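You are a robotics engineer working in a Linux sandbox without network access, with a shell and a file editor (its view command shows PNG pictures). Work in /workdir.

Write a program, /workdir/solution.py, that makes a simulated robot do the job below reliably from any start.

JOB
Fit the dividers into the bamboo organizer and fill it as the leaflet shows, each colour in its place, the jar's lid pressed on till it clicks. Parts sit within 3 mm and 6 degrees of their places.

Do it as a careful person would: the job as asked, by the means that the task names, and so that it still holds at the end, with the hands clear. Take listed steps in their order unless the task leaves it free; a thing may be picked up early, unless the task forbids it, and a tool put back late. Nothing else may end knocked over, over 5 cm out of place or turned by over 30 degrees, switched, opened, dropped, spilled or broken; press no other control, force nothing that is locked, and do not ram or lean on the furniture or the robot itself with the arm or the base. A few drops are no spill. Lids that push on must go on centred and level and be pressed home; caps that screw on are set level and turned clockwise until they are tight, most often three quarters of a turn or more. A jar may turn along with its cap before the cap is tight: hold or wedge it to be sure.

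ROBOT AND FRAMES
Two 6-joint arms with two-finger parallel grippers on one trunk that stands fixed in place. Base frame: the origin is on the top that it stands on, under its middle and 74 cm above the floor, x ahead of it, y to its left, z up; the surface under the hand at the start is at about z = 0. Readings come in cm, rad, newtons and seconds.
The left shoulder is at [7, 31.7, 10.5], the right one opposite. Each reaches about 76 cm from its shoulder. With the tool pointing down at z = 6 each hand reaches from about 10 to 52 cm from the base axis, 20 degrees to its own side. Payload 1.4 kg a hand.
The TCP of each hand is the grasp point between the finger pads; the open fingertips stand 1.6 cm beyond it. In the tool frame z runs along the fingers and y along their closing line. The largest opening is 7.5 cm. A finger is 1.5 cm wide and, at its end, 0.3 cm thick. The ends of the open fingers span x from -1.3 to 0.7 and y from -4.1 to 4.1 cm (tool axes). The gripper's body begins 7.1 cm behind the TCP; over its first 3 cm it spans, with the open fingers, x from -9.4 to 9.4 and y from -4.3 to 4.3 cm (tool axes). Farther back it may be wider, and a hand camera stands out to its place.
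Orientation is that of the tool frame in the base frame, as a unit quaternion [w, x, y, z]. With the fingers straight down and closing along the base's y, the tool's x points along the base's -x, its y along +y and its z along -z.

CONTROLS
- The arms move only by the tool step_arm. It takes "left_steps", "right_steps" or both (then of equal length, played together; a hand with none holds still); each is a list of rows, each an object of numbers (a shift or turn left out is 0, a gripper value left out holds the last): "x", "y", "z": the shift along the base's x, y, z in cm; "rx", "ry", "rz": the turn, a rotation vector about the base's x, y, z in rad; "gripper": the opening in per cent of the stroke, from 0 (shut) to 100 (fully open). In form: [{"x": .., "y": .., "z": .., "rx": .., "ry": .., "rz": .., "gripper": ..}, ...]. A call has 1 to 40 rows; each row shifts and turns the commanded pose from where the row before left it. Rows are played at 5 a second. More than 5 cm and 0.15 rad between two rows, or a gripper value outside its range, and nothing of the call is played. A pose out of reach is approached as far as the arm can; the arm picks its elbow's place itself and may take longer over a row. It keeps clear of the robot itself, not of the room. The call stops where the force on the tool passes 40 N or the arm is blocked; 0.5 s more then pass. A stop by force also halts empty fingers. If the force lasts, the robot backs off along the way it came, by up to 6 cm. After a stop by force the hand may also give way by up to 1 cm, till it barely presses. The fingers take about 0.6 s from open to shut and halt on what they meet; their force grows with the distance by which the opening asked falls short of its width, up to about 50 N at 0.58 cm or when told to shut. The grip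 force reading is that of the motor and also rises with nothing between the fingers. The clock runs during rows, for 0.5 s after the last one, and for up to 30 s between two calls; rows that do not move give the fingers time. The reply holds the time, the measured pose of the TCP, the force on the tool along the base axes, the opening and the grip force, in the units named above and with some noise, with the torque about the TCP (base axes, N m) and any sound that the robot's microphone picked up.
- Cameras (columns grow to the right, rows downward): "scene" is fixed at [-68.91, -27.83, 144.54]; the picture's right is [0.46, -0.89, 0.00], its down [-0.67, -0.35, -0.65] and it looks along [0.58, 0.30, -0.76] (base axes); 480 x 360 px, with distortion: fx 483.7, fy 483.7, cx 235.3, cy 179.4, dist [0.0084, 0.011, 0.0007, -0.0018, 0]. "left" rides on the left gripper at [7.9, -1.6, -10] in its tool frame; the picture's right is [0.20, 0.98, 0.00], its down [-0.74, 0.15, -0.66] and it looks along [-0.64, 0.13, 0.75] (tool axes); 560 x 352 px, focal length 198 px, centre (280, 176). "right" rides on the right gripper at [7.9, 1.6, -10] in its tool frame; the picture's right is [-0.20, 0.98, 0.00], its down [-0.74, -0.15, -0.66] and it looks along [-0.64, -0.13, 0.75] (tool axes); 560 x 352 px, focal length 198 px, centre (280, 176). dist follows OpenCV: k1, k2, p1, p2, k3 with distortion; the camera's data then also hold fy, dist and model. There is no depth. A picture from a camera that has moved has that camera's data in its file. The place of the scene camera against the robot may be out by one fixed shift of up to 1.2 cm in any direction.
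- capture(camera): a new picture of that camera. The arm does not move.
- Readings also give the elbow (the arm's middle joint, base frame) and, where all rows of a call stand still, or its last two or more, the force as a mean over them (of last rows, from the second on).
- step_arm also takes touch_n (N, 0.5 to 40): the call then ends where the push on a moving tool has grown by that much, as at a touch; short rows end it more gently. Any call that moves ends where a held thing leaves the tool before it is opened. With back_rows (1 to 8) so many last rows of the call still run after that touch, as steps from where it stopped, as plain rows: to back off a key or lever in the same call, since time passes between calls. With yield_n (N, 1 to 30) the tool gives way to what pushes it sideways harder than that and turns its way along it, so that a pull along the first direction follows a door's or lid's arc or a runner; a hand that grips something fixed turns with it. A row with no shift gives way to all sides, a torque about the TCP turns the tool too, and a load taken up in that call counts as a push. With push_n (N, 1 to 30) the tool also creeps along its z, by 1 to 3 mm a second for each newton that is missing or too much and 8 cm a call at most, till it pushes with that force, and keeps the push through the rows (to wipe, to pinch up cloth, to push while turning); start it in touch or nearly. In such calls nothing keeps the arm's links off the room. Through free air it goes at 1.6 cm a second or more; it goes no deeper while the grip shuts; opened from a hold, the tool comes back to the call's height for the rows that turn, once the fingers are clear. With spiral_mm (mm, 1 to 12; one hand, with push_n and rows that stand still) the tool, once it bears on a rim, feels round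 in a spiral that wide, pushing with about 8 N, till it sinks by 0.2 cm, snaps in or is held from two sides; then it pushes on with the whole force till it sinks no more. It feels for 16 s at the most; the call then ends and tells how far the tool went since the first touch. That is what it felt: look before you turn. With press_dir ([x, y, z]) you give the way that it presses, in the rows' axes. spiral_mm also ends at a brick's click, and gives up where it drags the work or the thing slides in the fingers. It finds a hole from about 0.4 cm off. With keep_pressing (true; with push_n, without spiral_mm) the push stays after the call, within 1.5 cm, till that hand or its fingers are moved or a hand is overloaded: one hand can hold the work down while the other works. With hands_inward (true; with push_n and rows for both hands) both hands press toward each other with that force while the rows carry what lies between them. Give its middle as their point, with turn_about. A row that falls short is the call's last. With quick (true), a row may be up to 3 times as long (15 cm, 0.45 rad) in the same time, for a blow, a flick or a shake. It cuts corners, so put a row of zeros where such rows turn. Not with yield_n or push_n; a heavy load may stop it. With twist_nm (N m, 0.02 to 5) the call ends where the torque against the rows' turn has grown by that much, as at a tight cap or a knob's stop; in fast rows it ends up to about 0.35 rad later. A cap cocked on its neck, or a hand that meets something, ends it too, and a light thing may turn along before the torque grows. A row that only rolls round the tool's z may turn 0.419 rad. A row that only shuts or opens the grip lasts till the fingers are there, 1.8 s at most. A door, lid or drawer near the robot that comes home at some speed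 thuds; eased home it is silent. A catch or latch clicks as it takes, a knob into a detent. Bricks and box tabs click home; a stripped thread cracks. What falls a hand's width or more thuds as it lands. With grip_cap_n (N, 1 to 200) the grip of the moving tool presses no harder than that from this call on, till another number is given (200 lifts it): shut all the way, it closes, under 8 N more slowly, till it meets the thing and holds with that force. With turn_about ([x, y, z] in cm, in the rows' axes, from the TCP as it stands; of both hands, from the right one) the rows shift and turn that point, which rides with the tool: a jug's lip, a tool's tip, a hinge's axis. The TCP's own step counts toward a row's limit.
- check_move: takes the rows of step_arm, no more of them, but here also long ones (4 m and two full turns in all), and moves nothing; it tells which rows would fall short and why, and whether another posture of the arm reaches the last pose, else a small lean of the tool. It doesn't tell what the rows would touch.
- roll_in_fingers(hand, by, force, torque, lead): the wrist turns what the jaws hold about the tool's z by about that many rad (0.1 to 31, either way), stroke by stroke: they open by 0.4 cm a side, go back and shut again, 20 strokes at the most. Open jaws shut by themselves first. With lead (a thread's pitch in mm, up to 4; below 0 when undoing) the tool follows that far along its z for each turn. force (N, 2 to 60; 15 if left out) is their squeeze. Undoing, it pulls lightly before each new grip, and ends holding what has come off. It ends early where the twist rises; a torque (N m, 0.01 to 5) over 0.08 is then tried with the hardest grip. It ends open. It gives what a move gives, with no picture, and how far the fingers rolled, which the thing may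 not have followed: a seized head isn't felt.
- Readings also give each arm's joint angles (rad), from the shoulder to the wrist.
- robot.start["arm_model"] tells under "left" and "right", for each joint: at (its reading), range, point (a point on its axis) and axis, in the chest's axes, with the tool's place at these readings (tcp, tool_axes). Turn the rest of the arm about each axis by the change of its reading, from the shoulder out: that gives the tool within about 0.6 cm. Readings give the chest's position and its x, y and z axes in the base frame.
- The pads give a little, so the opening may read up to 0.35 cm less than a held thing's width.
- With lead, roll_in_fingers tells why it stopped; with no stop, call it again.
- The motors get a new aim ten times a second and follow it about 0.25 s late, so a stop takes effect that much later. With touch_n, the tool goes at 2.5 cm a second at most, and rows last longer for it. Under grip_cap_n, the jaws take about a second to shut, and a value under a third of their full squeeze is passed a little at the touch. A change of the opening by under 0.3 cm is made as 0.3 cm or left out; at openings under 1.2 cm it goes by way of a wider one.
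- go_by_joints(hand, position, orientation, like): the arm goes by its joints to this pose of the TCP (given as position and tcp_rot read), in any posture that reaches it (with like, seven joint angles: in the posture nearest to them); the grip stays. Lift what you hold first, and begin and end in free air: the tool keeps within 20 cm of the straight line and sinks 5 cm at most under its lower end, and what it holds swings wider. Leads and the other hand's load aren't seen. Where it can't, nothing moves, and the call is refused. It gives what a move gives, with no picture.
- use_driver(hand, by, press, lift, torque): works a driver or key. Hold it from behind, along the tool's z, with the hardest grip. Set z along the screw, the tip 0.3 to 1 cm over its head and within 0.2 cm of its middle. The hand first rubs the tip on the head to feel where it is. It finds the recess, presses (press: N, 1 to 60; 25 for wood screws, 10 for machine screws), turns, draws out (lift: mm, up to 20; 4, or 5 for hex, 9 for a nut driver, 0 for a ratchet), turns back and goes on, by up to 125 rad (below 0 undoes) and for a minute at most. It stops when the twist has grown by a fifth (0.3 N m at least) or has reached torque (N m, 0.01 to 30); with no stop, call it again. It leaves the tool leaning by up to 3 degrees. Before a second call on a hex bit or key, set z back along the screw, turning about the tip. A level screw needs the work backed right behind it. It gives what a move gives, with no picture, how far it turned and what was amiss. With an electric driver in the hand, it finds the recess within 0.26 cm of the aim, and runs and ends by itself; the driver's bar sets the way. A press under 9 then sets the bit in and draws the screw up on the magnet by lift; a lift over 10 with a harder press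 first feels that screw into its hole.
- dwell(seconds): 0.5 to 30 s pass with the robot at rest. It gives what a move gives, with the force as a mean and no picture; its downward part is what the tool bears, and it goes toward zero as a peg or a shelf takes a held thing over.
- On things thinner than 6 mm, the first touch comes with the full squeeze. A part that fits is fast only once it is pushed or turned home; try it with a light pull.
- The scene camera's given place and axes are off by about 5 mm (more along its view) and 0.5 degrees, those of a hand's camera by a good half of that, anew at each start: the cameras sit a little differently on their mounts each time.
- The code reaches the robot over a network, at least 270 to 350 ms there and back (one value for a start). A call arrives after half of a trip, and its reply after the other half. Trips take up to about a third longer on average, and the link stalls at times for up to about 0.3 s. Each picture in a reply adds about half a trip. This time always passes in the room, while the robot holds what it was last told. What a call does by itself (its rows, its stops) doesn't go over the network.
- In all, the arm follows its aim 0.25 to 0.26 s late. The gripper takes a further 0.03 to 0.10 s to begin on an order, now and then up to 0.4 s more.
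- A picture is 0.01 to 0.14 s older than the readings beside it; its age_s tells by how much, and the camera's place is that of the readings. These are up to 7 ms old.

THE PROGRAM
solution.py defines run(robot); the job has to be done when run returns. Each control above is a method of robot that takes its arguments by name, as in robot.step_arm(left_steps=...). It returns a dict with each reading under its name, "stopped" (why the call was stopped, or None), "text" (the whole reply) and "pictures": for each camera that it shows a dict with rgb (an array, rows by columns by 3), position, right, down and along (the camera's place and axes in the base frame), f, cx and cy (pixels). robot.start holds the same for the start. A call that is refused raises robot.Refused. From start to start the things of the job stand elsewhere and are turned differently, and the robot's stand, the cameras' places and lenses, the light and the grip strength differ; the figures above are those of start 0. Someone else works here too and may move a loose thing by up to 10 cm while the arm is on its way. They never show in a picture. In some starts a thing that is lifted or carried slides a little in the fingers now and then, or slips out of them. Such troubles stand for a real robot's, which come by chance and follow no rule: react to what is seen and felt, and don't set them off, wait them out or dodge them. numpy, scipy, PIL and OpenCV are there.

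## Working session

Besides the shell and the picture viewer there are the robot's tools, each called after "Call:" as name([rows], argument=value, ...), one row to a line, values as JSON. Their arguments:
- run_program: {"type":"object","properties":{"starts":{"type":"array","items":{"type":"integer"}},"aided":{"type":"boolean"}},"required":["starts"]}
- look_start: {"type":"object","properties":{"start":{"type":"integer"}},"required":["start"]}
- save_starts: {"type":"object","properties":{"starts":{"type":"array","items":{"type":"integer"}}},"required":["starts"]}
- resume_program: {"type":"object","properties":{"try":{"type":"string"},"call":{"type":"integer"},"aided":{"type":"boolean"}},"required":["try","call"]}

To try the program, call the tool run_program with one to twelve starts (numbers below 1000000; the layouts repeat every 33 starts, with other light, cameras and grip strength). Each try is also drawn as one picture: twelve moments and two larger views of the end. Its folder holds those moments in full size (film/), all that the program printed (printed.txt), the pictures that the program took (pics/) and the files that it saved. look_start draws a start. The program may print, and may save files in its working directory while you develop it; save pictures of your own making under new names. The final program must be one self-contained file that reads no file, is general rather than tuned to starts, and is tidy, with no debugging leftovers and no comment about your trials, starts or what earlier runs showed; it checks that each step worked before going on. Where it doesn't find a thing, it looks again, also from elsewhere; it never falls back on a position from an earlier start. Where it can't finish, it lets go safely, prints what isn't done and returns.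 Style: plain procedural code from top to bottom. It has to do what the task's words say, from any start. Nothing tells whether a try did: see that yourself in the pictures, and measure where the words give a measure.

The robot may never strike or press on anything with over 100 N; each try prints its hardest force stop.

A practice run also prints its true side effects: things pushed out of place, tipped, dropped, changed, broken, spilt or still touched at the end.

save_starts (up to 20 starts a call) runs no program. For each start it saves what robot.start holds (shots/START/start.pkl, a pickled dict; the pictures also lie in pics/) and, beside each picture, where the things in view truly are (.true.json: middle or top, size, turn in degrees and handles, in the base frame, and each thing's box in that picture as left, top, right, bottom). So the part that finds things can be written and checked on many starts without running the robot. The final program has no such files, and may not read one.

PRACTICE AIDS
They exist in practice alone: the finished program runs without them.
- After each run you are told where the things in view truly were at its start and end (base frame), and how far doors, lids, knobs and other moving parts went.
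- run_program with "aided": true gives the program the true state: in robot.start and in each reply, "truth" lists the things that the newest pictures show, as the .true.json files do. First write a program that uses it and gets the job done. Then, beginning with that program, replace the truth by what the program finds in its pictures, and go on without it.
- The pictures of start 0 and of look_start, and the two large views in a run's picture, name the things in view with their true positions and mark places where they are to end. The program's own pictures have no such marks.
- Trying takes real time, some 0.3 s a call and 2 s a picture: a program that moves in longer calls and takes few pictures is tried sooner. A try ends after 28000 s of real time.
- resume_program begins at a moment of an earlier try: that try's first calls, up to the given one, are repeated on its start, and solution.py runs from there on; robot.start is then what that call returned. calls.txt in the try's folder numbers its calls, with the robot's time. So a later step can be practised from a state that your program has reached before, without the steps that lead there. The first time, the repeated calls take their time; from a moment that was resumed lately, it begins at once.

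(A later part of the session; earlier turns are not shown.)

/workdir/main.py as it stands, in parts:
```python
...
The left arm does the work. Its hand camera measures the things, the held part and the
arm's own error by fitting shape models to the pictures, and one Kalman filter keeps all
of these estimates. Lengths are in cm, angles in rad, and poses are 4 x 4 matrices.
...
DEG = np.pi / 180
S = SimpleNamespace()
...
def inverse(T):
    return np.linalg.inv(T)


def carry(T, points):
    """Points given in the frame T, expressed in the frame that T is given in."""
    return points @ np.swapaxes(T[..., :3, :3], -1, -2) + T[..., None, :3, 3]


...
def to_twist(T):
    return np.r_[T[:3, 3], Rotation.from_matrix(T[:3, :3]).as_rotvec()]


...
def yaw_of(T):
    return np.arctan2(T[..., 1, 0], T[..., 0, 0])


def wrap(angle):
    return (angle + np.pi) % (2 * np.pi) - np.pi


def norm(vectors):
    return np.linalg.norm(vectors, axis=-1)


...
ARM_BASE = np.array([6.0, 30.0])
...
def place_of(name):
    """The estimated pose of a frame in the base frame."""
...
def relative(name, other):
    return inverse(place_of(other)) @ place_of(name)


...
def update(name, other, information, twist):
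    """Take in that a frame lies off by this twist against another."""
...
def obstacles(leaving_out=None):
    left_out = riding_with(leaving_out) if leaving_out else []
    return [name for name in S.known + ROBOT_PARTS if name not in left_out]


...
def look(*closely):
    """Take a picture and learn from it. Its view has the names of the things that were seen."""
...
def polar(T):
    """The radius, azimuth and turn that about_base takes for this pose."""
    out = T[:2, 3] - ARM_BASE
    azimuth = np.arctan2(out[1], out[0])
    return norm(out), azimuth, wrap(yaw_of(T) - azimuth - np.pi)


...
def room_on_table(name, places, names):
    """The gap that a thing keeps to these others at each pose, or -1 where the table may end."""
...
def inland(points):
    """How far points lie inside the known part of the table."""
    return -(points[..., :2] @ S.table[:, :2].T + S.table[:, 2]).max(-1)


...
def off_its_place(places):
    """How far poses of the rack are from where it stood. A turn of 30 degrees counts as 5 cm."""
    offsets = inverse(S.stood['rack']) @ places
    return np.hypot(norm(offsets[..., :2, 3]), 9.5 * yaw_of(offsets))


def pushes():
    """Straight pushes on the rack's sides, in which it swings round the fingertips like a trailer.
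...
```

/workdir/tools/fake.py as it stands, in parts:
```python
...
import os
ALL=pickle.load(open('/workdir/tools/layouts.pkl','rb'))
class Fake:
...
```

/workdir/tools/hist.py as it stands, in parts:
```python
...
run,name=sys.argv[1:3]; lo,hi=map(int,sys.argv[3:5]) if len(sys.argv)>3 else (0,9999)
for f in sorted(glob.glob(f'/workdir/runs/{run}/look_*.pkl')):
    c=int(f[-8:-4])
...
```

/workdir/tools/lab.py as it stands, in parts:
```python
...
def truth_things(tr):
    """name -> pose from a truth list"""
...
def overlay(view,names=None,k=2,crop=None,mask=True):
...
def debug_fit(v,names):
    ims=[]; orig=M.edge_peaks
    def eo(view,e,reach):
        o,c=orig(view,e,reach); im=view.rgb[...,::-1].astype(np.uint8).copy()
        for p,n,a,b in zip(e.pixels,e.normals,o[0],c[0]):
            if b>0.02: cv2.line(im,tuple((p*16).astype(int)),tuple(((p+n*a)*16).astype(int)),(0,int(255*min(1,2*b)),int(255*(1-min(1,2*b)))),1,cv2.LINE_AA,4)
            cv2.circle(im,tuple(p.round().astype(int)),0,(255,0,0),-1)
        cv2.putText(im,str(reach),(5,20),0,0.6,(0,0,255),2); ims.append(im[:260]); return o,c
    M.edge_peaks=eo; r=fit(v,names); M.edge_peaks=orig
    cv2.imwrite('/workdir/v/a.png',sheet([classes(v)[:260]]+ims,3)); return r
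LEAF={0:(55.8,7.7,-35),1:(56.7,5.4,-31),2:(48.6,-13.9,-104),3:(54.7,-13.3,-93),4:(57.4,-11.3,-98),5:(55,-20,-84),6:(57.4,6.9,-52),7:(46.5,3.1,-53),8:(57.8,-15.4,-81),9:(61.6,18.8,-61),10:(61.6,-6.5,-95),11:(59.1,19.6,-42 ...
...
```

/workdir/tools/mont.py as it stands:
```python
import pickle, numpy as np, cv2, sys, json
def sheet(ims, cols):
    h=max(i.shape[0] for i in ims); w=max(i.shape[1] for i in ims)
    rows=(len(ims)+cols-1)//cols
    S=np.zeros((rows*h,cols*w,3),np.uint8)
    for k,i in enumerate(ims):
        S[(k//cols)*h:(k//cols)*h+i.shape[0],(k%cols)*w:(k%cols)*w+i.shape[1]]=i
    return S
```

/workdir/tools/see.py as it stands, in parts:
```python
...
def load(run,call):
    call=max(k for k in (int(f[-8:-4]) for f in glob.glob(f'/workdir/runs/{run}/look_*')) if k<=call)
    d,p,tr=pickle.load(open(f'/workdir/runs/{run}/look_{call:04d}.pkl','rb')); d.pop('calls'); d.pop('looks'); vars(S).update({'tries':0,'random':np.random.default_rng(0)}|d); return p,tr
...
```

Call:
run_program(starts=[38,41,47,52,35,46], aided=true)

```text
start 38: the program ran to its end; ended at 625 s after 384 calls; force stops 0; side effects: none; picture: runs/050_start38/film.png
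truly, at the start (base frame, cm): bamboo organizer middle [49.3, 5.3, 2.3], turned 166.0 degrees; long divider middle [74.0, -1.2, 2.5], turned 156.0 degrees; long divider middle [75.4, 1.9, 2.5], turned 156.0 degrees; cross divider middle [76.8, 5.0, 2.5], turned 156.0 degrees; cross divider middle [78.2, 8.1, 2.5], turned 156.0 degrees; short divider middle [79.6, 11.2, 2.5], turned 156.0 degrees; red nail polish middle [32.2, 9.3, 4.0], turned -175.0 degrees; teal nail polish middle [30.8, 16.2, 4.0], turned 169.0 degrees; yellow nail polish middle [33.5, 24.2, 4.0], turned 159.0 degrees; blue nail polish middle [16.5, 14.9, 4.0], turned -145.0 degrees; lipstick stand middle [28.4, -4.7, 2.7], turned 153.0 degrees; pink lipstick middle [33.6, 3.4, 3.6], turned 148.0 degrees; orange lipstick middle [27.7, 10.1, 3.6], turned 173.0 degrees; purple lipstick middle [21.6, 12.2, 3.6], turned 155.0 degrees; cotton swab jar middle [17.2, 2.8, 3.5], turned 165.0 degrees; jar lid middle [15.1, -7.4, 0.7], turned -171.0 degrees
truly, at the end (base frame, cm): bamboo organizer middle [43.2, -0.7, 2.3], turned 97.0 degrees; long divider middle [41.8, -0.9, 2.5], turned 96.0 degrees; long divider middle [46.2, -0.4, 2.5], turned 97.0 degrees; cross divider middle [43.3, -2.1, 2.5], turned -173.0 degrees; cross divider middle [43.9, -6.5, 2.5], turned -173.0 degrees; short divider middle [40.3, 3.4, 2.5], turned -173.0 degrees; red nail polish middle [32.2, 9.3, 4.0], turned -175.0 degrees; teal nail polish middle [30.8, 16.2, 4.0], turned 169.0 degrees; yellow nail polish middle [33.5, 24.2, 4.0], turned 159.0 degrees; blue nail polish middle [16.5, 14.9, 4.0], turned -145.0 degrees; lipstick stand middle [28.4, -4.7, 2.7], turned 153.0 degrees; pink lipstick middle [33.5,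 3.4, 3.6], turned 148.0 degrees; orange lipstick middle [27.7, 10.1, 3.6], turned 173.0 degrees; purple lipstick middle [21.6, 12.2, 3.6], turned 155.0 degrees; cotton swab jar middle [17.2, 2.8, 3.5], turned 165.0 degrees; jar lid middle [15.1, -7.4, 0.7], turned -171.0 degrees

start 41: the program ran to its end; ended at 736 s after 430 calls; force stops 0; side effects: none; picture: runs/050_start41/film.png
truly, at the start (base frame, cm): bamboo organizer middle [50.4, 4.0, 2.3], turned -164.0 degrees; long divider middle [75.4, -7.0, 2.5], turned 174.0 degrees; long divider middle [75.8, -3.6, 2.5], turned 174.0 degrees; cross divider middle [76.1, -0.2, 2.5], turned 174.0 degrees; cross divider middle [76.5, 3.2, 2.5], turned 174.0 degrees; short divider middle [76.8, 6.6, 2.5], turned 174.0 degrees; red nail polish middle [38.8, 21.7, 4.0], turned 172.0 degrees; teal nail polish middle [33.0, 16.6, 4.0], turned 155.0 degrees; yellow nail polish middle [26.1, -1.2, 4.0], turned -179.0 degrees; blue nail polish middle [21.2, 19.0, 4.0], turned 175.0 degrees; lipstick stand middle [30.1, -7.8, 2.7], turned 165.0 degrees; pink lipstick middle [33.4, 11.4, 3.6], turned -173.0 degrees; orange lipstick middle [28.9, 3.3, 3.6], turned -180.0 degrees; purple lipstick middle [25.5, 12.6, 3.6], turned 156.0 degrees; cotton swab jar middle [10.9, 3.5, 3.5], turned -177.0 degrees; jar lid middle [19.2, -10.3, 0.7], turned 178.0 degrees
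truly, at the end (base frame, cm): bamboo organizer middle [52.3, 17.2, 2.3], turned 115.0 degrees; long divider middle [51.0, 16.6, 2.5], turned 115.0 degrees; long divider middle [55.0, 18.5, 2.5], turned 115.0 degrees; cross divider middle [52.9, 15.9, 2.5], turned -154.0 degrees; cross divider middle [54.7, 12.0, 2.5], turned -154.0 degrees; short divider middle [48.2, 20.1, 2.5], turned -154.0 degrees; red nail polish middle [38.8, 21.7, 4.0], turned 172.0 degrees; yellow nail polish middle [26.1, -1.2, 4.0], turned -179.0 degrees; blue nail polish middle [21.2, 19.0, 4.0], turned 175.0 degrees; lipstick stand middle [30.1, -7.8, 2.7], turned 165.0 degrees; orange lipstick middle [28.9, 3.3, 3.6], turned -180.0 degrees; purple lipstick middle [25.5, 12.6, 3.6], turned 156.0 degrees; cotton swab jar middle [10.9, 3.5, 3.5], turned -177.0 degrees; jar lid middle [19.2, -10.3, 0.7], turned 178.0 degrees; leaflet middle [60.2, -24.4, 13.3], turned -170.0 degrees; cactus middle [-6.0, -37.5, 8.1], turned -180.0 degrees

start 47: the program ran to its end; ended at 615 s after 375 calls; force stops 0; side effects: none; picture: runs/050_start47/film.png
truly, at the start (base frame, cm): bamboo organizer middle [45.8, 4.0, 2.3], turned 175.0 degrees; long divider middle [76.9, -2.7, 2.5], turned -164.0 degrees; long divider middle [76.0, 0.5, 2.5], turned -164.0 degrees; cross divider middle [75.1, 3.8, 2.5], turned -164.0 degrees; cross divider middle [74.1, 7.1, 2.5], turned -164.0 degrees; short divider middle [73.2, 10.4, 2.5], turned -164.0 degrees; red nail polish middle [32.1, 26.5, 4.0], turned -171.0 degrees; teal nail polish middle [30.4, 16.9, 4.0], turned 179.0 degrees; yellow nail polish middle [21.6, 19.3, 4.0], turned 179.0 degrees; blue nail polish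 middle [15.5, 18.0, 4.0], turned -168.0 degrees; lipstick stand middle [25.7, -0.6, 2.7], turned -172.0 degrees; pink lipstick middle [41.6, 18.1, 3.6], turned 172.0 degrees; orange lipstick middle [36.1, 20.0, 3.6], turned 159.0 degrees; purple lipstick middle [23.6, 13.1, 3.6], turned -142.0 degrees; cotton swab jar middle [9.8, 8.9, 3.5], turned -176.0 degrees; jar lid middle [17.3, 9.9, 0.7], turned 168.0 degrees
truly, at the end (base frame, cm): bamboo organizer middle [38.9, 3.9, 2.3], turned 103.0 degrees; long divider middle [37.5, 3.6, 2.5], turned 103.0 degrees; long divider middle [41.8, 4.6, 2.5], turned 103.0 degrees; cross divider middle [39.2, 2.5, 2.5], turned -167.0 degrees; cross divider middle [40.2, -1.8, 2.5], turned -167.0 degrees; short divider middle [35.5, 7.7, 2.5], turned -167.0 degrees; red nail polish middle [32.1, 26.5, 4.0], turned -171.0 degrees; teal nail polish middle [30.4, 16.9, 4.0], turned 179.0 degrees; yellow nail polish middle [21.6, 19.3, 4.0], turned 179.0 degrees; blue nail polish middle [15.5, 18.0, 4.0], turned -168.0 degrees; lipstick stand middle [25.7, -0.6, 2.7], turned -172.0 degrees; pink lipstick middle [41.6, 18.1, 3.6], turned 172.0 degrees; orange lipstick middle [36.1, 20.0, 3.6], turned 159.0 degrees; purple lipstick middle [23.6, 13.1, 3.6], turned -142.0 degrees; cotton swab jar middle [9.8, 8.9, 3.5], turned -176.0 degrees; jar lid middle [17.3, 9.9, 0.7], turned 168.0 degrees

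start 52: the program ran to its end; ended at 630 s after 385 calls; force stops 0; side effects: none; picture: runs/050_start52/film.png
truly, at the start (base frame, cm): bamboo organizer middle [50.2, 1.0, 2.3], turned -178.0 degrees; long divider middle [75.5, 4.2, 2.5], turned 151.0 degrees; long divider middle [77.1, 7.2, 2.5], turned 151.0 degrees; cross divider middle [78.8, 10.2, 2.5], turned 151.0 degrees; cross divider middle [80.4, 13.2, 2.5], turned 151.0 degrees; short divider middle [82.1, 16.2, 2.5], turned 151.0 degrees; red nail polish middle [40.9, 18.6, 4.0], turned 143.0 degrees; teal nail polish middle [27.6, 12.7, 4.0], turned -155.0 degrees; yellow nail polish middle [29.8, 20.1, 4.0], turned 172.0 degrees; blue nail polish middle [10.7, 10.6, 4.0], turned 180.0 degrees; lipstick stand middle [31.9, -2.6, 2.7], turned -179.0 degrees; pink lipstick middle [35.8, 12.3, 3.6], turned 167.0 degrees; orange lipstick middle [30.3, 3.2, 3.6], turned -159.0 degrees; purple lipstick middle [20.3, 14.0, 3.6], turned -156.0 degrees; cotton swab jar middle [17.5, 2.2, 3.5], turned 180.0 degrees; jar lid middle [26.4, -9.4, 0.7], turned 167.0 degrees
truly, at the end (base frame, cm): bamboo organizer middle [46.6, 1.6, 2.3], turned 107.0 degrees; long divider middle [45.3, 1.1, 2.5], turned 107.0 degrees; long divider middle [49.5, 2.4, 2.5], turned 107.0 degrees; cross divider middle [47.1, 0.3, 2.5], turned -163.0 degrees; cross divider middle [48.3, -3.9, 2.5], turned -163.0 degrees; short divider middle [43.0, 5.0, 2.5], turned -163.0 degrees; red nail polish middle [40.9, 18.6, 4.0], turned 143.0 degrees; teal nail polish middle [27.6, 12.7, 4.0], turned -155.0 degrees; yellow nail polish middle [29.8, 20.1, 4.0], turned 172.0 degrees; blue nail polish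 middle [10.7, 10.6, 4.0], turned 180.0 degrees; lipstick stand middle [31.9, -2.6, 2.7], turned -179.0 degrees; pink lipstick middle [35.8, 12.3, 3.6], turned 167.0 degrees; orange lipstick middle [30.3, 3.2, 3.6], turned -159.0 degrees; purple lipstick middle [20.3, 14.0, 3.6], turned -156.0 degrees; cotton swab jar middle [17.5, 2.2, 3.5], turned 180.0 degrees; jar lid middle [26.4, -9.4, 0.7], turned 167.0 degrees

start 35: the program ran to its end; ended at 643 s after 377 calls; force stops 0; side effects: none; picture: runs/050_start35/film.png
truly, at the start (base frame, cm): bamboo organizer middle [49.8, 7.1, 2.3], turned -171.0 degrees; long divider middle [75.2, 5.8, 2.5], turned -157.0 degrees; long divider middle [73.8, 8.9, 2.5], turned -157.0 degrees; cross divider middle [72.5, 12.0, 2.5], turned -157.0 degrees; cross divider middle [71.2, 15.2, 2.5], turned -157.0 degrees; short divider middle [69.9, 18.3, 2.5], turned -157.0 degrees; red nail polish middle [45.0, 22.2, 4.0], turned 173.0 degrees; teal nail polish middle [32.1, 14.7, 4.0], turned 151.0 degrees; yellow nail polish middle [17.9, 16.7, 4.0], turned -179.0 degrees; blue nail polish middle [9.7, 13.8, 4.0], turned -180.0 degrees; lipstick stand middle [28.6, -5.5, 2.7], turned -170.0 degrees; pink lipstick middle [32.3, 1.1, 3.6], turned -171.0 degrees; orange lipstick middle [41.6, -5.2, 3.6], turned 180.0 degrees; purple lipstick middle [26.2, 0.4, 3.6], turned -175.0 degrees; cotton swab jar middle [15.3, 2.6, 3.5], turned 172.0 degrees; jar lid middle [14.4, -7.9, 0.7], turned -170.0 degrees
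truly, at the end (base frame, cm): bamboo organizer middle [46.5, 7.5, 2.3], turned 119.0 degrees; long divider middle [45.3, 6.7, 2.5], turned 119.0 degrees; long divider middle [49.1, 8.9, 2.5], turned 119.0 degrees; cross divider middle [47.1, 6.2, 2.5], turned -150.0 degrees; cross divider middle [49.3, 2.4, 2.5], turned -151.0 degrees; short divider middle [42.2, 10.0, 2.5], turned -151.0 degrees; red nail polish middle [45.0, 22.2, 4.0], turned 173.0 degrees; teal nail polish middle [32.1, 14.7, 4.0], turned 151.0 degrees; yellow nail polish middle [17.9, 16.7, 4.0], turned -179.0 degrees; lipstick stand middle [28.6, -5.5, 2.7], turned -170.0 degrees; pink lipstick middle [32.3, 1.1, 3.6], turned -171.0 degrees; orange lipstick middle [41.6, -5.2, 3.6], turned 180.0 degrees; purple lipstick middle [26.2, 0.4, 3.6], turned -175.0 degrees; cotton swab jar middle [15.3, 2.6, 3.5], turned 172.0 degrees; jar lid middle [14.4, -7.9, 0.7], turned -170.0 degrees; leaflet middle [47.7, -21.7, 13.3], turned 166.0 degrees

start 46: the program ran to its end; ended at 692 s after 412 calls; force stops 0; side effects: none; picture: runs/050_start46/film.png
truly, at the start (base frame, cm): bamboo organizer middle [37.5, 24.9, 2.3], turned -145.0 degrees; long divider middle [71.5, 32.5, 2.5], turned -101.0 degrees; long divider middle [68.2, 33.1, 2.5], turned -101.0 degrees; cross divider middle [64.8, 33.7, 2.5], turned -101.0 degrees; cross divider middle [61.5, 34.4, 2.5], turned -101.0 degrees; short divider middle [58.2, 35.0, 2.5], turned -101.0 degrees; red nail polish middle [24.8, 35.0, 4.0], turned -145.0 degrees; teal nail polish middle [16.2, 21.3, 4.0], turned -124.0 degrees; yellow nail polish middle [9.3, 10.2, 4.0], turned -147.0 degrees; blue nail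 polish middle [16.7, 9.2, 4.0], turned -152.0 degrees; pink lipstick middle [29.4, 11.0, 3.6], turned -137.0 degrees; purple lipstick middle [12.2, 14.8, 3.6], turned -100.0 degrees; cotton swab jar middle [13.3, -3.1, 3.5], turned -120.0 degrees; jar lid middle [23.4, -10.3, 0.7], turned -129.0 degrees; cactus middle [29.3, -44.9, 8.1], turned -135.0 degrees; divider rack middle [64.8, 33.7, 0.9], turned -101.0 degrees
truly, at the end (base frame, cm): bamboo organizer middle [38.1, 22.8, 2.3], turned 144.0 degrees; long divider middle [37.3, 21.7, 2.5], turned 144.0 degrees; long divider middle [39.9, 25.3, 2.5], turned 144.0 degrees; cross divider middle [39.3, 22.0, 2.5], turned -126.0 degrees; cross divider middle [42.8, 19.4, 2.5], turned -126.0 degrees; short divider middle [33.2, 23.5, 2.5], turned -126.0 degrees; red nail polish middle [24.8, 35.0, 4.0], turned -145.0 degrees; teal nail polish middle [16.2, 21.3, 4.0], turned -124.0 degrees; yellow nail polish middle [9.3, 10.2, 4.0], turned -147.0 degrees; blue nail polish middle [16.7, 9.2, 4.0], turned -152.0 degrees; pink lipstick middle [29.4, 11.0, 3.6], turned -137.0 degrees; purple lipstick middle [12.2, 14.8, 3.6], turned -100.0 degrees; cotton swab jar middle [13.3, -3.1, 3.5], turned -120.0 degrees; jar lid middle [23.4, -10.3, 0.7], turned -129.0 degrees; cactus middle [29.3, -44.9, 8.1], turned -135.0 degrees; leaflet middle [54.2, -1.0, 13.3], turned -130.0 degrees
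```

```bash
cd /workdir; for d in runs/050_*; do echo == $d; grep -E "push|TRUE (rack|leaflet)|BACK|force|TROUBLE|CRASH|Error|STOP|FOUND rack|weak rack|way rack|RESULT short" $d/log.txt | cut -c1-170 | tail -22; done
```

```text
== runs/050_start35
  68 way rack 452.23015559270914 r68 az-15 h39 -> r57 az-8 h4
  84 way rack 13.390707749055306 r58 az-8 h1 -> r57 az-7 h1
 104 way rack 0.0 r57 az-7 h1 -> r57 az-7 h1
 352 RESULT short divider True
 355 push 14.7 -> 7.4 len 10 tilt 34 roll 0 r62 az-16 h22
 365 push 7.7 -> 0.7 len 8 tilt 53 roll -90 r69 az-15 h39
 375 BACK 3.5 [72.   11.88] -157
== runs/050_start38
  55 way rack 445.64218892400606 r75 az-19 h-5 -> r55 az-10 h-5
  72 way rack 16.39933323854927 r56 az-11 h-5 -> r55 az-11 h-5
  92 way rack 3.827197611997893 r56 az-11 h-5 -> r54 az-11 h-10
 349 RESULT short divider True
 352 push 21.4 -> 11.6 len 10 tilt 44 roll 0 r65 az-15 h2
 362 push 11.8 -> 2.2 len 10 tilt 53 roll -90 r74 az-18 h-9
 372 push 5.6 -> 2.3 len 4 tilt 53 roll 90 r74 az-18 h4
 378 force [-3.9, 1.6, 0.0] [74.17, 16.58, 1.28]
 382 BACK 2.3 [76.93  5.46] 156
== runs/050_start41
  71 way rack 425.72248720169364 r76 az-26 h17 -> r53 az-42 h17
  89 way rack 431.10180215072114 r69 az-31 h31 -> r53 az-43 h8
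 104 way rack 0.0 r53 az-42 h5 -> r53 az-42 h5
 385 RESULT short divider True
 388 push 29.7 -> 22.7 len 10 tilt 34 roll -90 r60 az-39 h40
 398 push 23.2 -> 13.2 len 10 tilt 44 roll 0 r66 az-33 h26
 408 push 13.8 -> 5.7 len 10 tilt 53 roll 90 r72 az-27 h39
 418 push 6.1 -> 4.2 len 2 tilt 53 roll 90 r75 az-28 h32
 428 BACK 5.0 [74.51 -2.97] 171
== runs/050_start46
   3 TRUE leaflet [54.2, -1.0, 13.3] -130.0 est [0. 0.] 0
  45 TRUE rack [64.8, 33.7, 0.9] -101.0 est [64.59 34.15] -101
  53 way rack 454.43699376915896 r59 az4 h75 -> r50 az8 h30
  74 TRUE rack [55.8, 36.1, 0.9] -144.0 est [55.87 36.85] -142
  74 way rack 0.0 r50 az7 h28 -> r50 az7 h28
 387 RESULT short divider True
 390 push 11.7 -> 4.2 len 10 tilt 22 roll 0 r56 az2 h64
 400 TRUE rack [61.6, 30.4, 0.9] -123.0 est [61.45 32.42] -113
 400 push 5.8 -> 0.6 len 6 tilt 34 roll -90 r58 az5 h74
 410 TRUE rack [64.6, 34.3, 0.9] -106.0 est [64.27 34.66] -101
 410 BACK 1.2 [64.59 34.16] -101
== runs/050_start47
  53 way rack 450.0901999001249 r74 az-21 h37 -> r58 az-20 h2
  63 TROUBLE arrange the grip on the rack does not suit any more at ['arrange', 'drag', 'reach_for']
  66 way rack 448.65228371414946 r74 az-21 h37 -> r56 az-19 h8
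  83 way rack 453.4071059329556 r70 az-21 h34 -> r58 az-20 h0
 102 way rack 2.088465273049549 r58 az-21 h-2 -> r56 az-18 h-2
 105 weak rack 0.57 len 495
 207 weak rack 0.55 len 267
 225 weak rack 0.59 len 822
 350 RESULT short divider True
 353 push 17.5 -> 7.8 len 10 tilt 44 roll 0 r67 az-22 h24
 363 push 10.2 -> 0.6 len 10 tilt 53 roll -90 r74 az-21 h34
 373 BACK 2.4 [75.04  3.41] -164
== runs/050_start52
  51 way rack 448.1272529354519 r76 az-18 h-14 -> r59 az-11 h-3
  70 way rack 9.735424467074147 r59 az-11 h-3 -> r58 az-11 h-3
  93 way rack 1.2849102574562434 r58 az-11 h-3 -> r57 az-11 h-3
 260 weak rack 0.55 len 165
 360 RESULT short divider True
 363 push 19.2 -> 9.5 len 10 tilt 44 roll 0 r68 az-14 h-10
 373 push 9.8 -> 1.0 len 10 tilt 53 roll -90 r76 az-18 h-8
 383 BACK 3.4 [78.44  6.65] 148
```

```bash
cd /workdir/tools; export OMP_NUM_THREADS=1 OPENBLAS_NUM_THREADS=1; cat > back.py <<'E'
"""true end pose of the rack, from the last estimate of it against the true poses of the things seen with it"""
from lab import *
import glob,os
ALL=pickle.load(open('/workdir/tools/layouts.pkl','rb')); ims=[]
for d in sorted(glob.glob(f'/workdir/runs/{sys.argv[1]}_*')):
    n=int(d.split('start')[-1])%33; fs=sorted(glob.glob(d+'/film/*.png')); a,b=cv2.imread(fs[0]),cv2.imread(fs[-1])
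    ims.append(cv2.resize(cv2.addWeighted(a,.5,b,.5,0),None,fx=1.2,fy=1.2)); cv2.putText(ims[-1],d[-3:],(5,20),0,.7,(0,255,255),2)
    L=sorted(glob.glob(d+'/look_*.pkl'))
    if not L: continue
    calls=[int(l.split()[0]) for l in open(d+'/log.txt') if ' push ' in l]
    if not calls: continue
    f=[l for l in L if int(l[-8:-4])>calls[-1]][1]; s,p,tr=pickle.load(open(f,'rb')); vars(S).update(s)
    S.robot=SimpleNamespace(capture=lambda camera:{'pictures':{'left':p}}); v=look()
    O=truth_things(tr).get('organizer')
    if O is None: continue
    T=O@relative('rack','organizer'); o=inverse(ALL[n]['rack'])@T
    t=[x for x in tr if x['name']=='divider rack']
    print(d[-11:],'pushes',len(calls),'off %.1f cm %.0f deg'%(norm(o[:2,3]),yaw_of(o)/DEG),o[:2,3],'own %.1f'%off_its_place(place_of('rack')),'org err',(place_of('organizer')-O)[:2,3],'%.1f'%(wrap(yaw_of(place_of('organizer'))-yaw_of(O))/DEG),t and (t[0]['centre'],T[:2,3]),'rack' in v.seen)
cv2.imwrite('/workdir/v/a.png',sheet(ims,3))
E
python3 back.py 050
```

```text
050_start35 pushes 2 off 0.3 cm -21 deg [-0.21  0.15] own 3.5 org err [-0.47 -0.61] 0.4 [] True
050_start38 pushes 3 off 2.1 cm 10 deg [ 1.46 -1.58] own 2.3 org err [0.34 0.48] -0.8 [] True
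050_start41 pushes 4 off 4.1 cm 17 deg [2.48 3.22] own 5.0 org err [-0.72 -1.51] -2.9 [] True
050_start46 pushes 2 off 0.9 cm -5 deg [-0.76 -0.4 ] own 1.2 org err [-0.06  0.29] 0.3 ([64.6, 34.3, 0.9], array([64.59, 34.56])) True
050_start47 pushes 2 off 0.6 cm -14 deg [0.08 0.64] own 2.4 org err [-0.04 -0.53] 0.0 [] True
050_start52 pushes 2 off 2.4 cm 15 deg [ 1.05 -2.13] own 3.4 org err [-0.87 -1.79] -3.2 [] True
```

View /workdir/v/a.png

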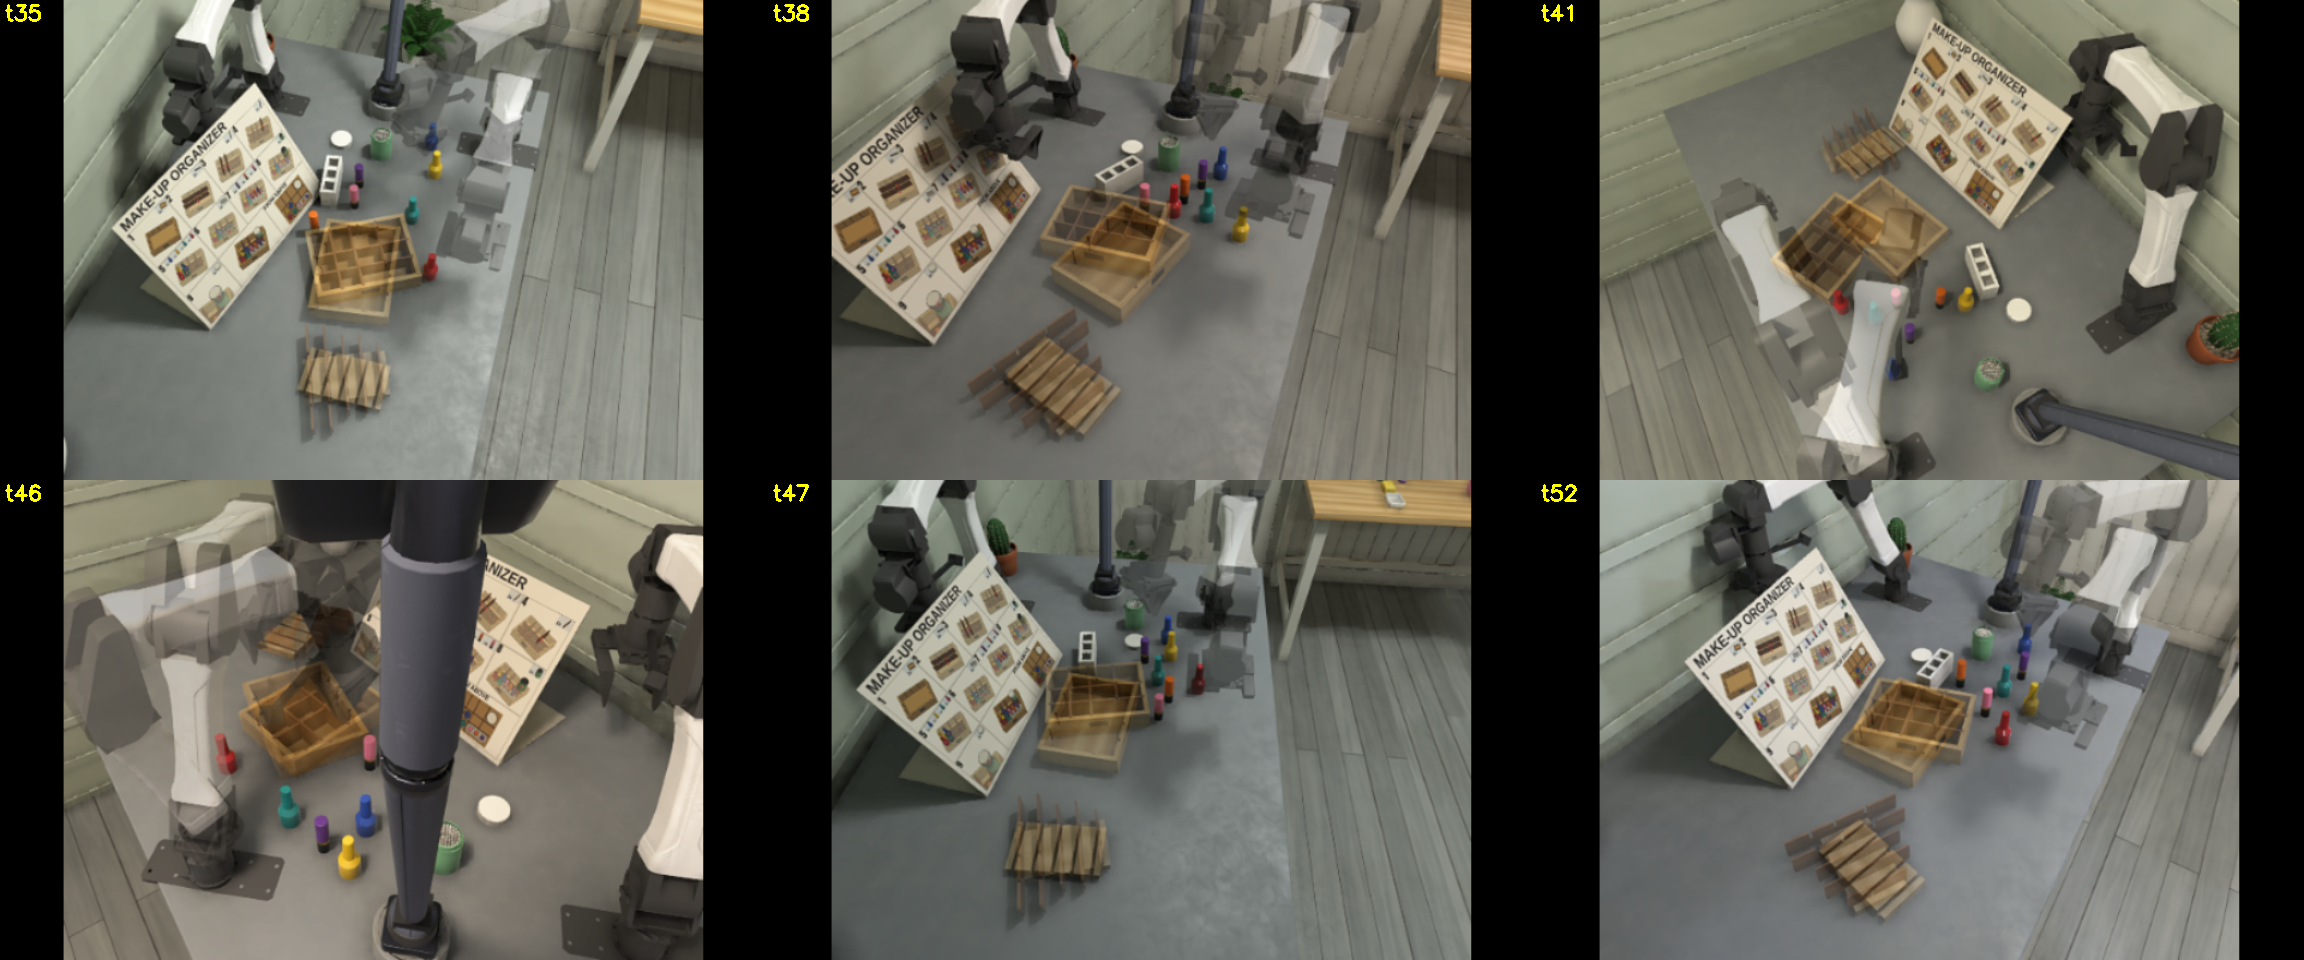

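```bash
cd /workdir/tools; export OMP_NUM_THREADS=1 OPENBLAS_NUM_THREADS=1; cat > t_b.py <<'E'
from lab import *
import glob
ALL=pickle.load(open('/workdir/tools/layouts.pkl','rb'))
s,p,tr=pickle.load(open('/workdir/runs/050_start41/look_0428.pkl','rb')); vars(S).update(s)
S.robot=SimpleNamespace(capture=lambda camera:{'pictures':{'left':p}}); v=look()
R=place_of('rack'); print(to_twist(inverse(R)@S.stood['rack']), polar(R), polar(S.stood['rack']))
print('gap now',room_on_table('rack',R[None],obstacles('rack')),'at goal',room_on_table('rack',S.stood['rack'][None],obstacles('rack')),'inland',inland(R[:3,3]),inland(S.stood['rack'][:3,3]))
G=truth_things(tr)['organizer']@inverse(place_of('organizer')); print('leaflet err',to_twist(inverse(ALL[8]['leaflet'])@G@place_of('leaflet')),'stood err',to_twist(inverse(ALL[8]['rack'])@G@S.stood['rack']))
tips,places,holds=pushes(); gaps=room_on_table('rack', places.reshape(-1, 4, 4), obstacles('rack')).reshape(holds.shape)
off=off_its_place(places); good=off<off[0,0]-0.7
print(good.sum(),(good&np.logical_and.accumulate(holds,1)).sum(),(good&np.logical_and.accumulate(holds&(gaps>min(1.2,gaps[0,0]-.1)),1)).sum())
k,j=np.nonzero(good&np.logical_and.accumulate(holds&(gaps>min(1.2,gaps[0,0]-.1)),1))
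for a,b in list(zip(k,j))[:25]: print(a//81,b,'%.1f'%off[a,b],'r %.1f'%norm(tips[a,b+1]-ARM_BASE))
cv2.imwrite('/workdir/v/a.png',overlay(v,['rack','organizer']))
E
python3 t_b.py
```

```text
[-3.34 -2.25 -0.    0.    0.   -0.31] (np.float64(74.63099501994601), np.float64(-0.49868130427692486), np.float64(0.6480955704890317)) (np.float64(76.02895541237172), np.float64(-0.44852513123448967), np.float64(0.2917756678079302))
gap now [1.07] at goal [1.34] inland 11.647730991635967 8.083292037504066
leaflet err [ 0.55  0.64 -0.01  0.    0.    0.02] stood err [-0.03  0.07 -0.01 -0.    0.   -0.  ]
212 138 102
2 1 4.2 r 74.0
2 1 3.9 r 73.7
2 2 3.7 r 74.7
2 1 4.2 r 73.1
2 1 3.9 r 72.9
2 2 3.7 r 74.2
2 1 3.6 r 72.6
2 2 2.9 r 73.7
2 3 3.5 r 74.7
2 1 3.3 r 72.3
2 2 2.2 r 73.0
2 3 2.6 r 73.8
2 1 3.9 r 72.1
2 2 3.7 r 73.7
2 1 3.6 r 71.9
2 2 3.0 r 73.2
2 3 3.6 r 74.6
2 1 3.3 r 71.6
2 2 2.3 r 72.7
2 3 2.7 r 73.8
2 4 4.1 r 74.9
2 1 3.1 r 71.3
2 2 1.6 r 72.0
2 1 3.5 r 70.9
2 1 3.3 r 70.6
```

```bash
cd /workdir/tools; export OMP_NUM_THREADS=1 OPENBLAS_NUM_THREADS=1; cat > t_c.py <<'E'
from lab import *
import glob
for d in sorted(glob.glob(f'/workdir/runs/{sys.argv[1]}_*')):
    L=sorted(glob.glob(d+'/look_*.pkl'))
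    for l in open(d+'/log.txt'):
        if ' push ' not in l: continue
        c=int(l.split()[0]); a,b=[f for f in L if int(f[-8:-4])>c][:2]
        sa=pickle.load(open(a,'rb'))[0]; A=sa['frames']['rack'].local; tool=sa['reading']
        s,p,tr=pickle.load(open(b,'rb')); vars(S).update(s); P=place_of('rack')
        S.robot=SimpleNamespace(capture=lambda camera:{'pictures':{'left':p}}); v=look(); B=place_of('rack')
        f=lambda T:np.r_[(inverse(A)@T)[:2,3],yaw_of(inverse(A)@T)/DEG].round(1)
        print(d[-2:],' '.join(l.split()[5:11]),'tip',carry(inverse(A)@tool,np.array([[.1,0,1.4]]))[0,:2].round(1),'pred',f(P),'got',f(B),'rack' in v.seen)
E
python3 t_c.py 050
```

```text
35 len 10 tilt 34 roll 0 tip [  3.3 -12. ] pred [-3.6  8.8 12.8] got [-3.3  8.9 11.8] True
35 len 8 tilt 53 roll -90 tip [ 7.3 -1.3] pred [-7.2  1.1 18.5] got [-7.1  2.1 -2.8] True
38 len 10 tilt 44 roll 0 tip [ 7.3 -1.9] pred [-9.5  3.1  3.3] got [-9.3  3.   4.9] True
38 len 10 tilt 53 roll -90 tip [ 7.1 -3.5] pred [ -8.3   4.7 -15.8] got [-8.   1.2 -7.2] True
38 len 4 tilt 53 roll 90 tip [  4.  -10.4] pred [-1.3  3.7  4.1] got [-1.4  3.6  3.9] True
41 len 10 tilt 34 roll -90 tip [6.3 1.5] pred [-7.  -2.5 36.6] got [-6.9 -1.8 32.5] True
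41 len 10 tilt 44 roll 0 tip [4.5 0.5] pred [-9.5 -3.1 -3.3] got [-9.3 -1.9 -0.6] True
41 len 10 tilt 53 roll 90 tip [4.6 2.2] pred [-8.3 -4.7 15.8] got [-8.7 -1.6 13.5] True
41 len 2 tilt 53 roll 90 tip [ 4.3 -0.7] pred [-1.7 -0.5 -5.3] got [-1.4 -0.1 -0.8] True
46 len 10 tilt 22 roll 0 tip [  3.5 -10.3] pred [-2.3  6.8 30.5] got [-1.5  8.1 20.8] True
46 len 6 tilt 34 roll -90 tip [7.3 1.2] pred [-4.6  0.2 22. ] got [-5.   0.2 17.4] True
47 len 10 tilt 44 roll 0 tip [ 7.2 -1.2] pred [-8.9  1.2 25.1] got [-9.   2.6 -1.1] True
47 len 10 tilt 53 roll -90 tip [7.7 3. ] pred [-7.  -2.5 36.6] got [-7.6 -2.  25.8] True
52 len 10 tilt 44 roll 0 tip [ 8.1 -3.9] pred [-9.5  2.6 -9.9] got [ -9.3   2.3 -15. ] True
52 len 10 tilt 53 roll -90 tip [ 9.3 -4.3] pred [-9.5  3.1  3.3] got [-8.3  1.  12.7] True
```

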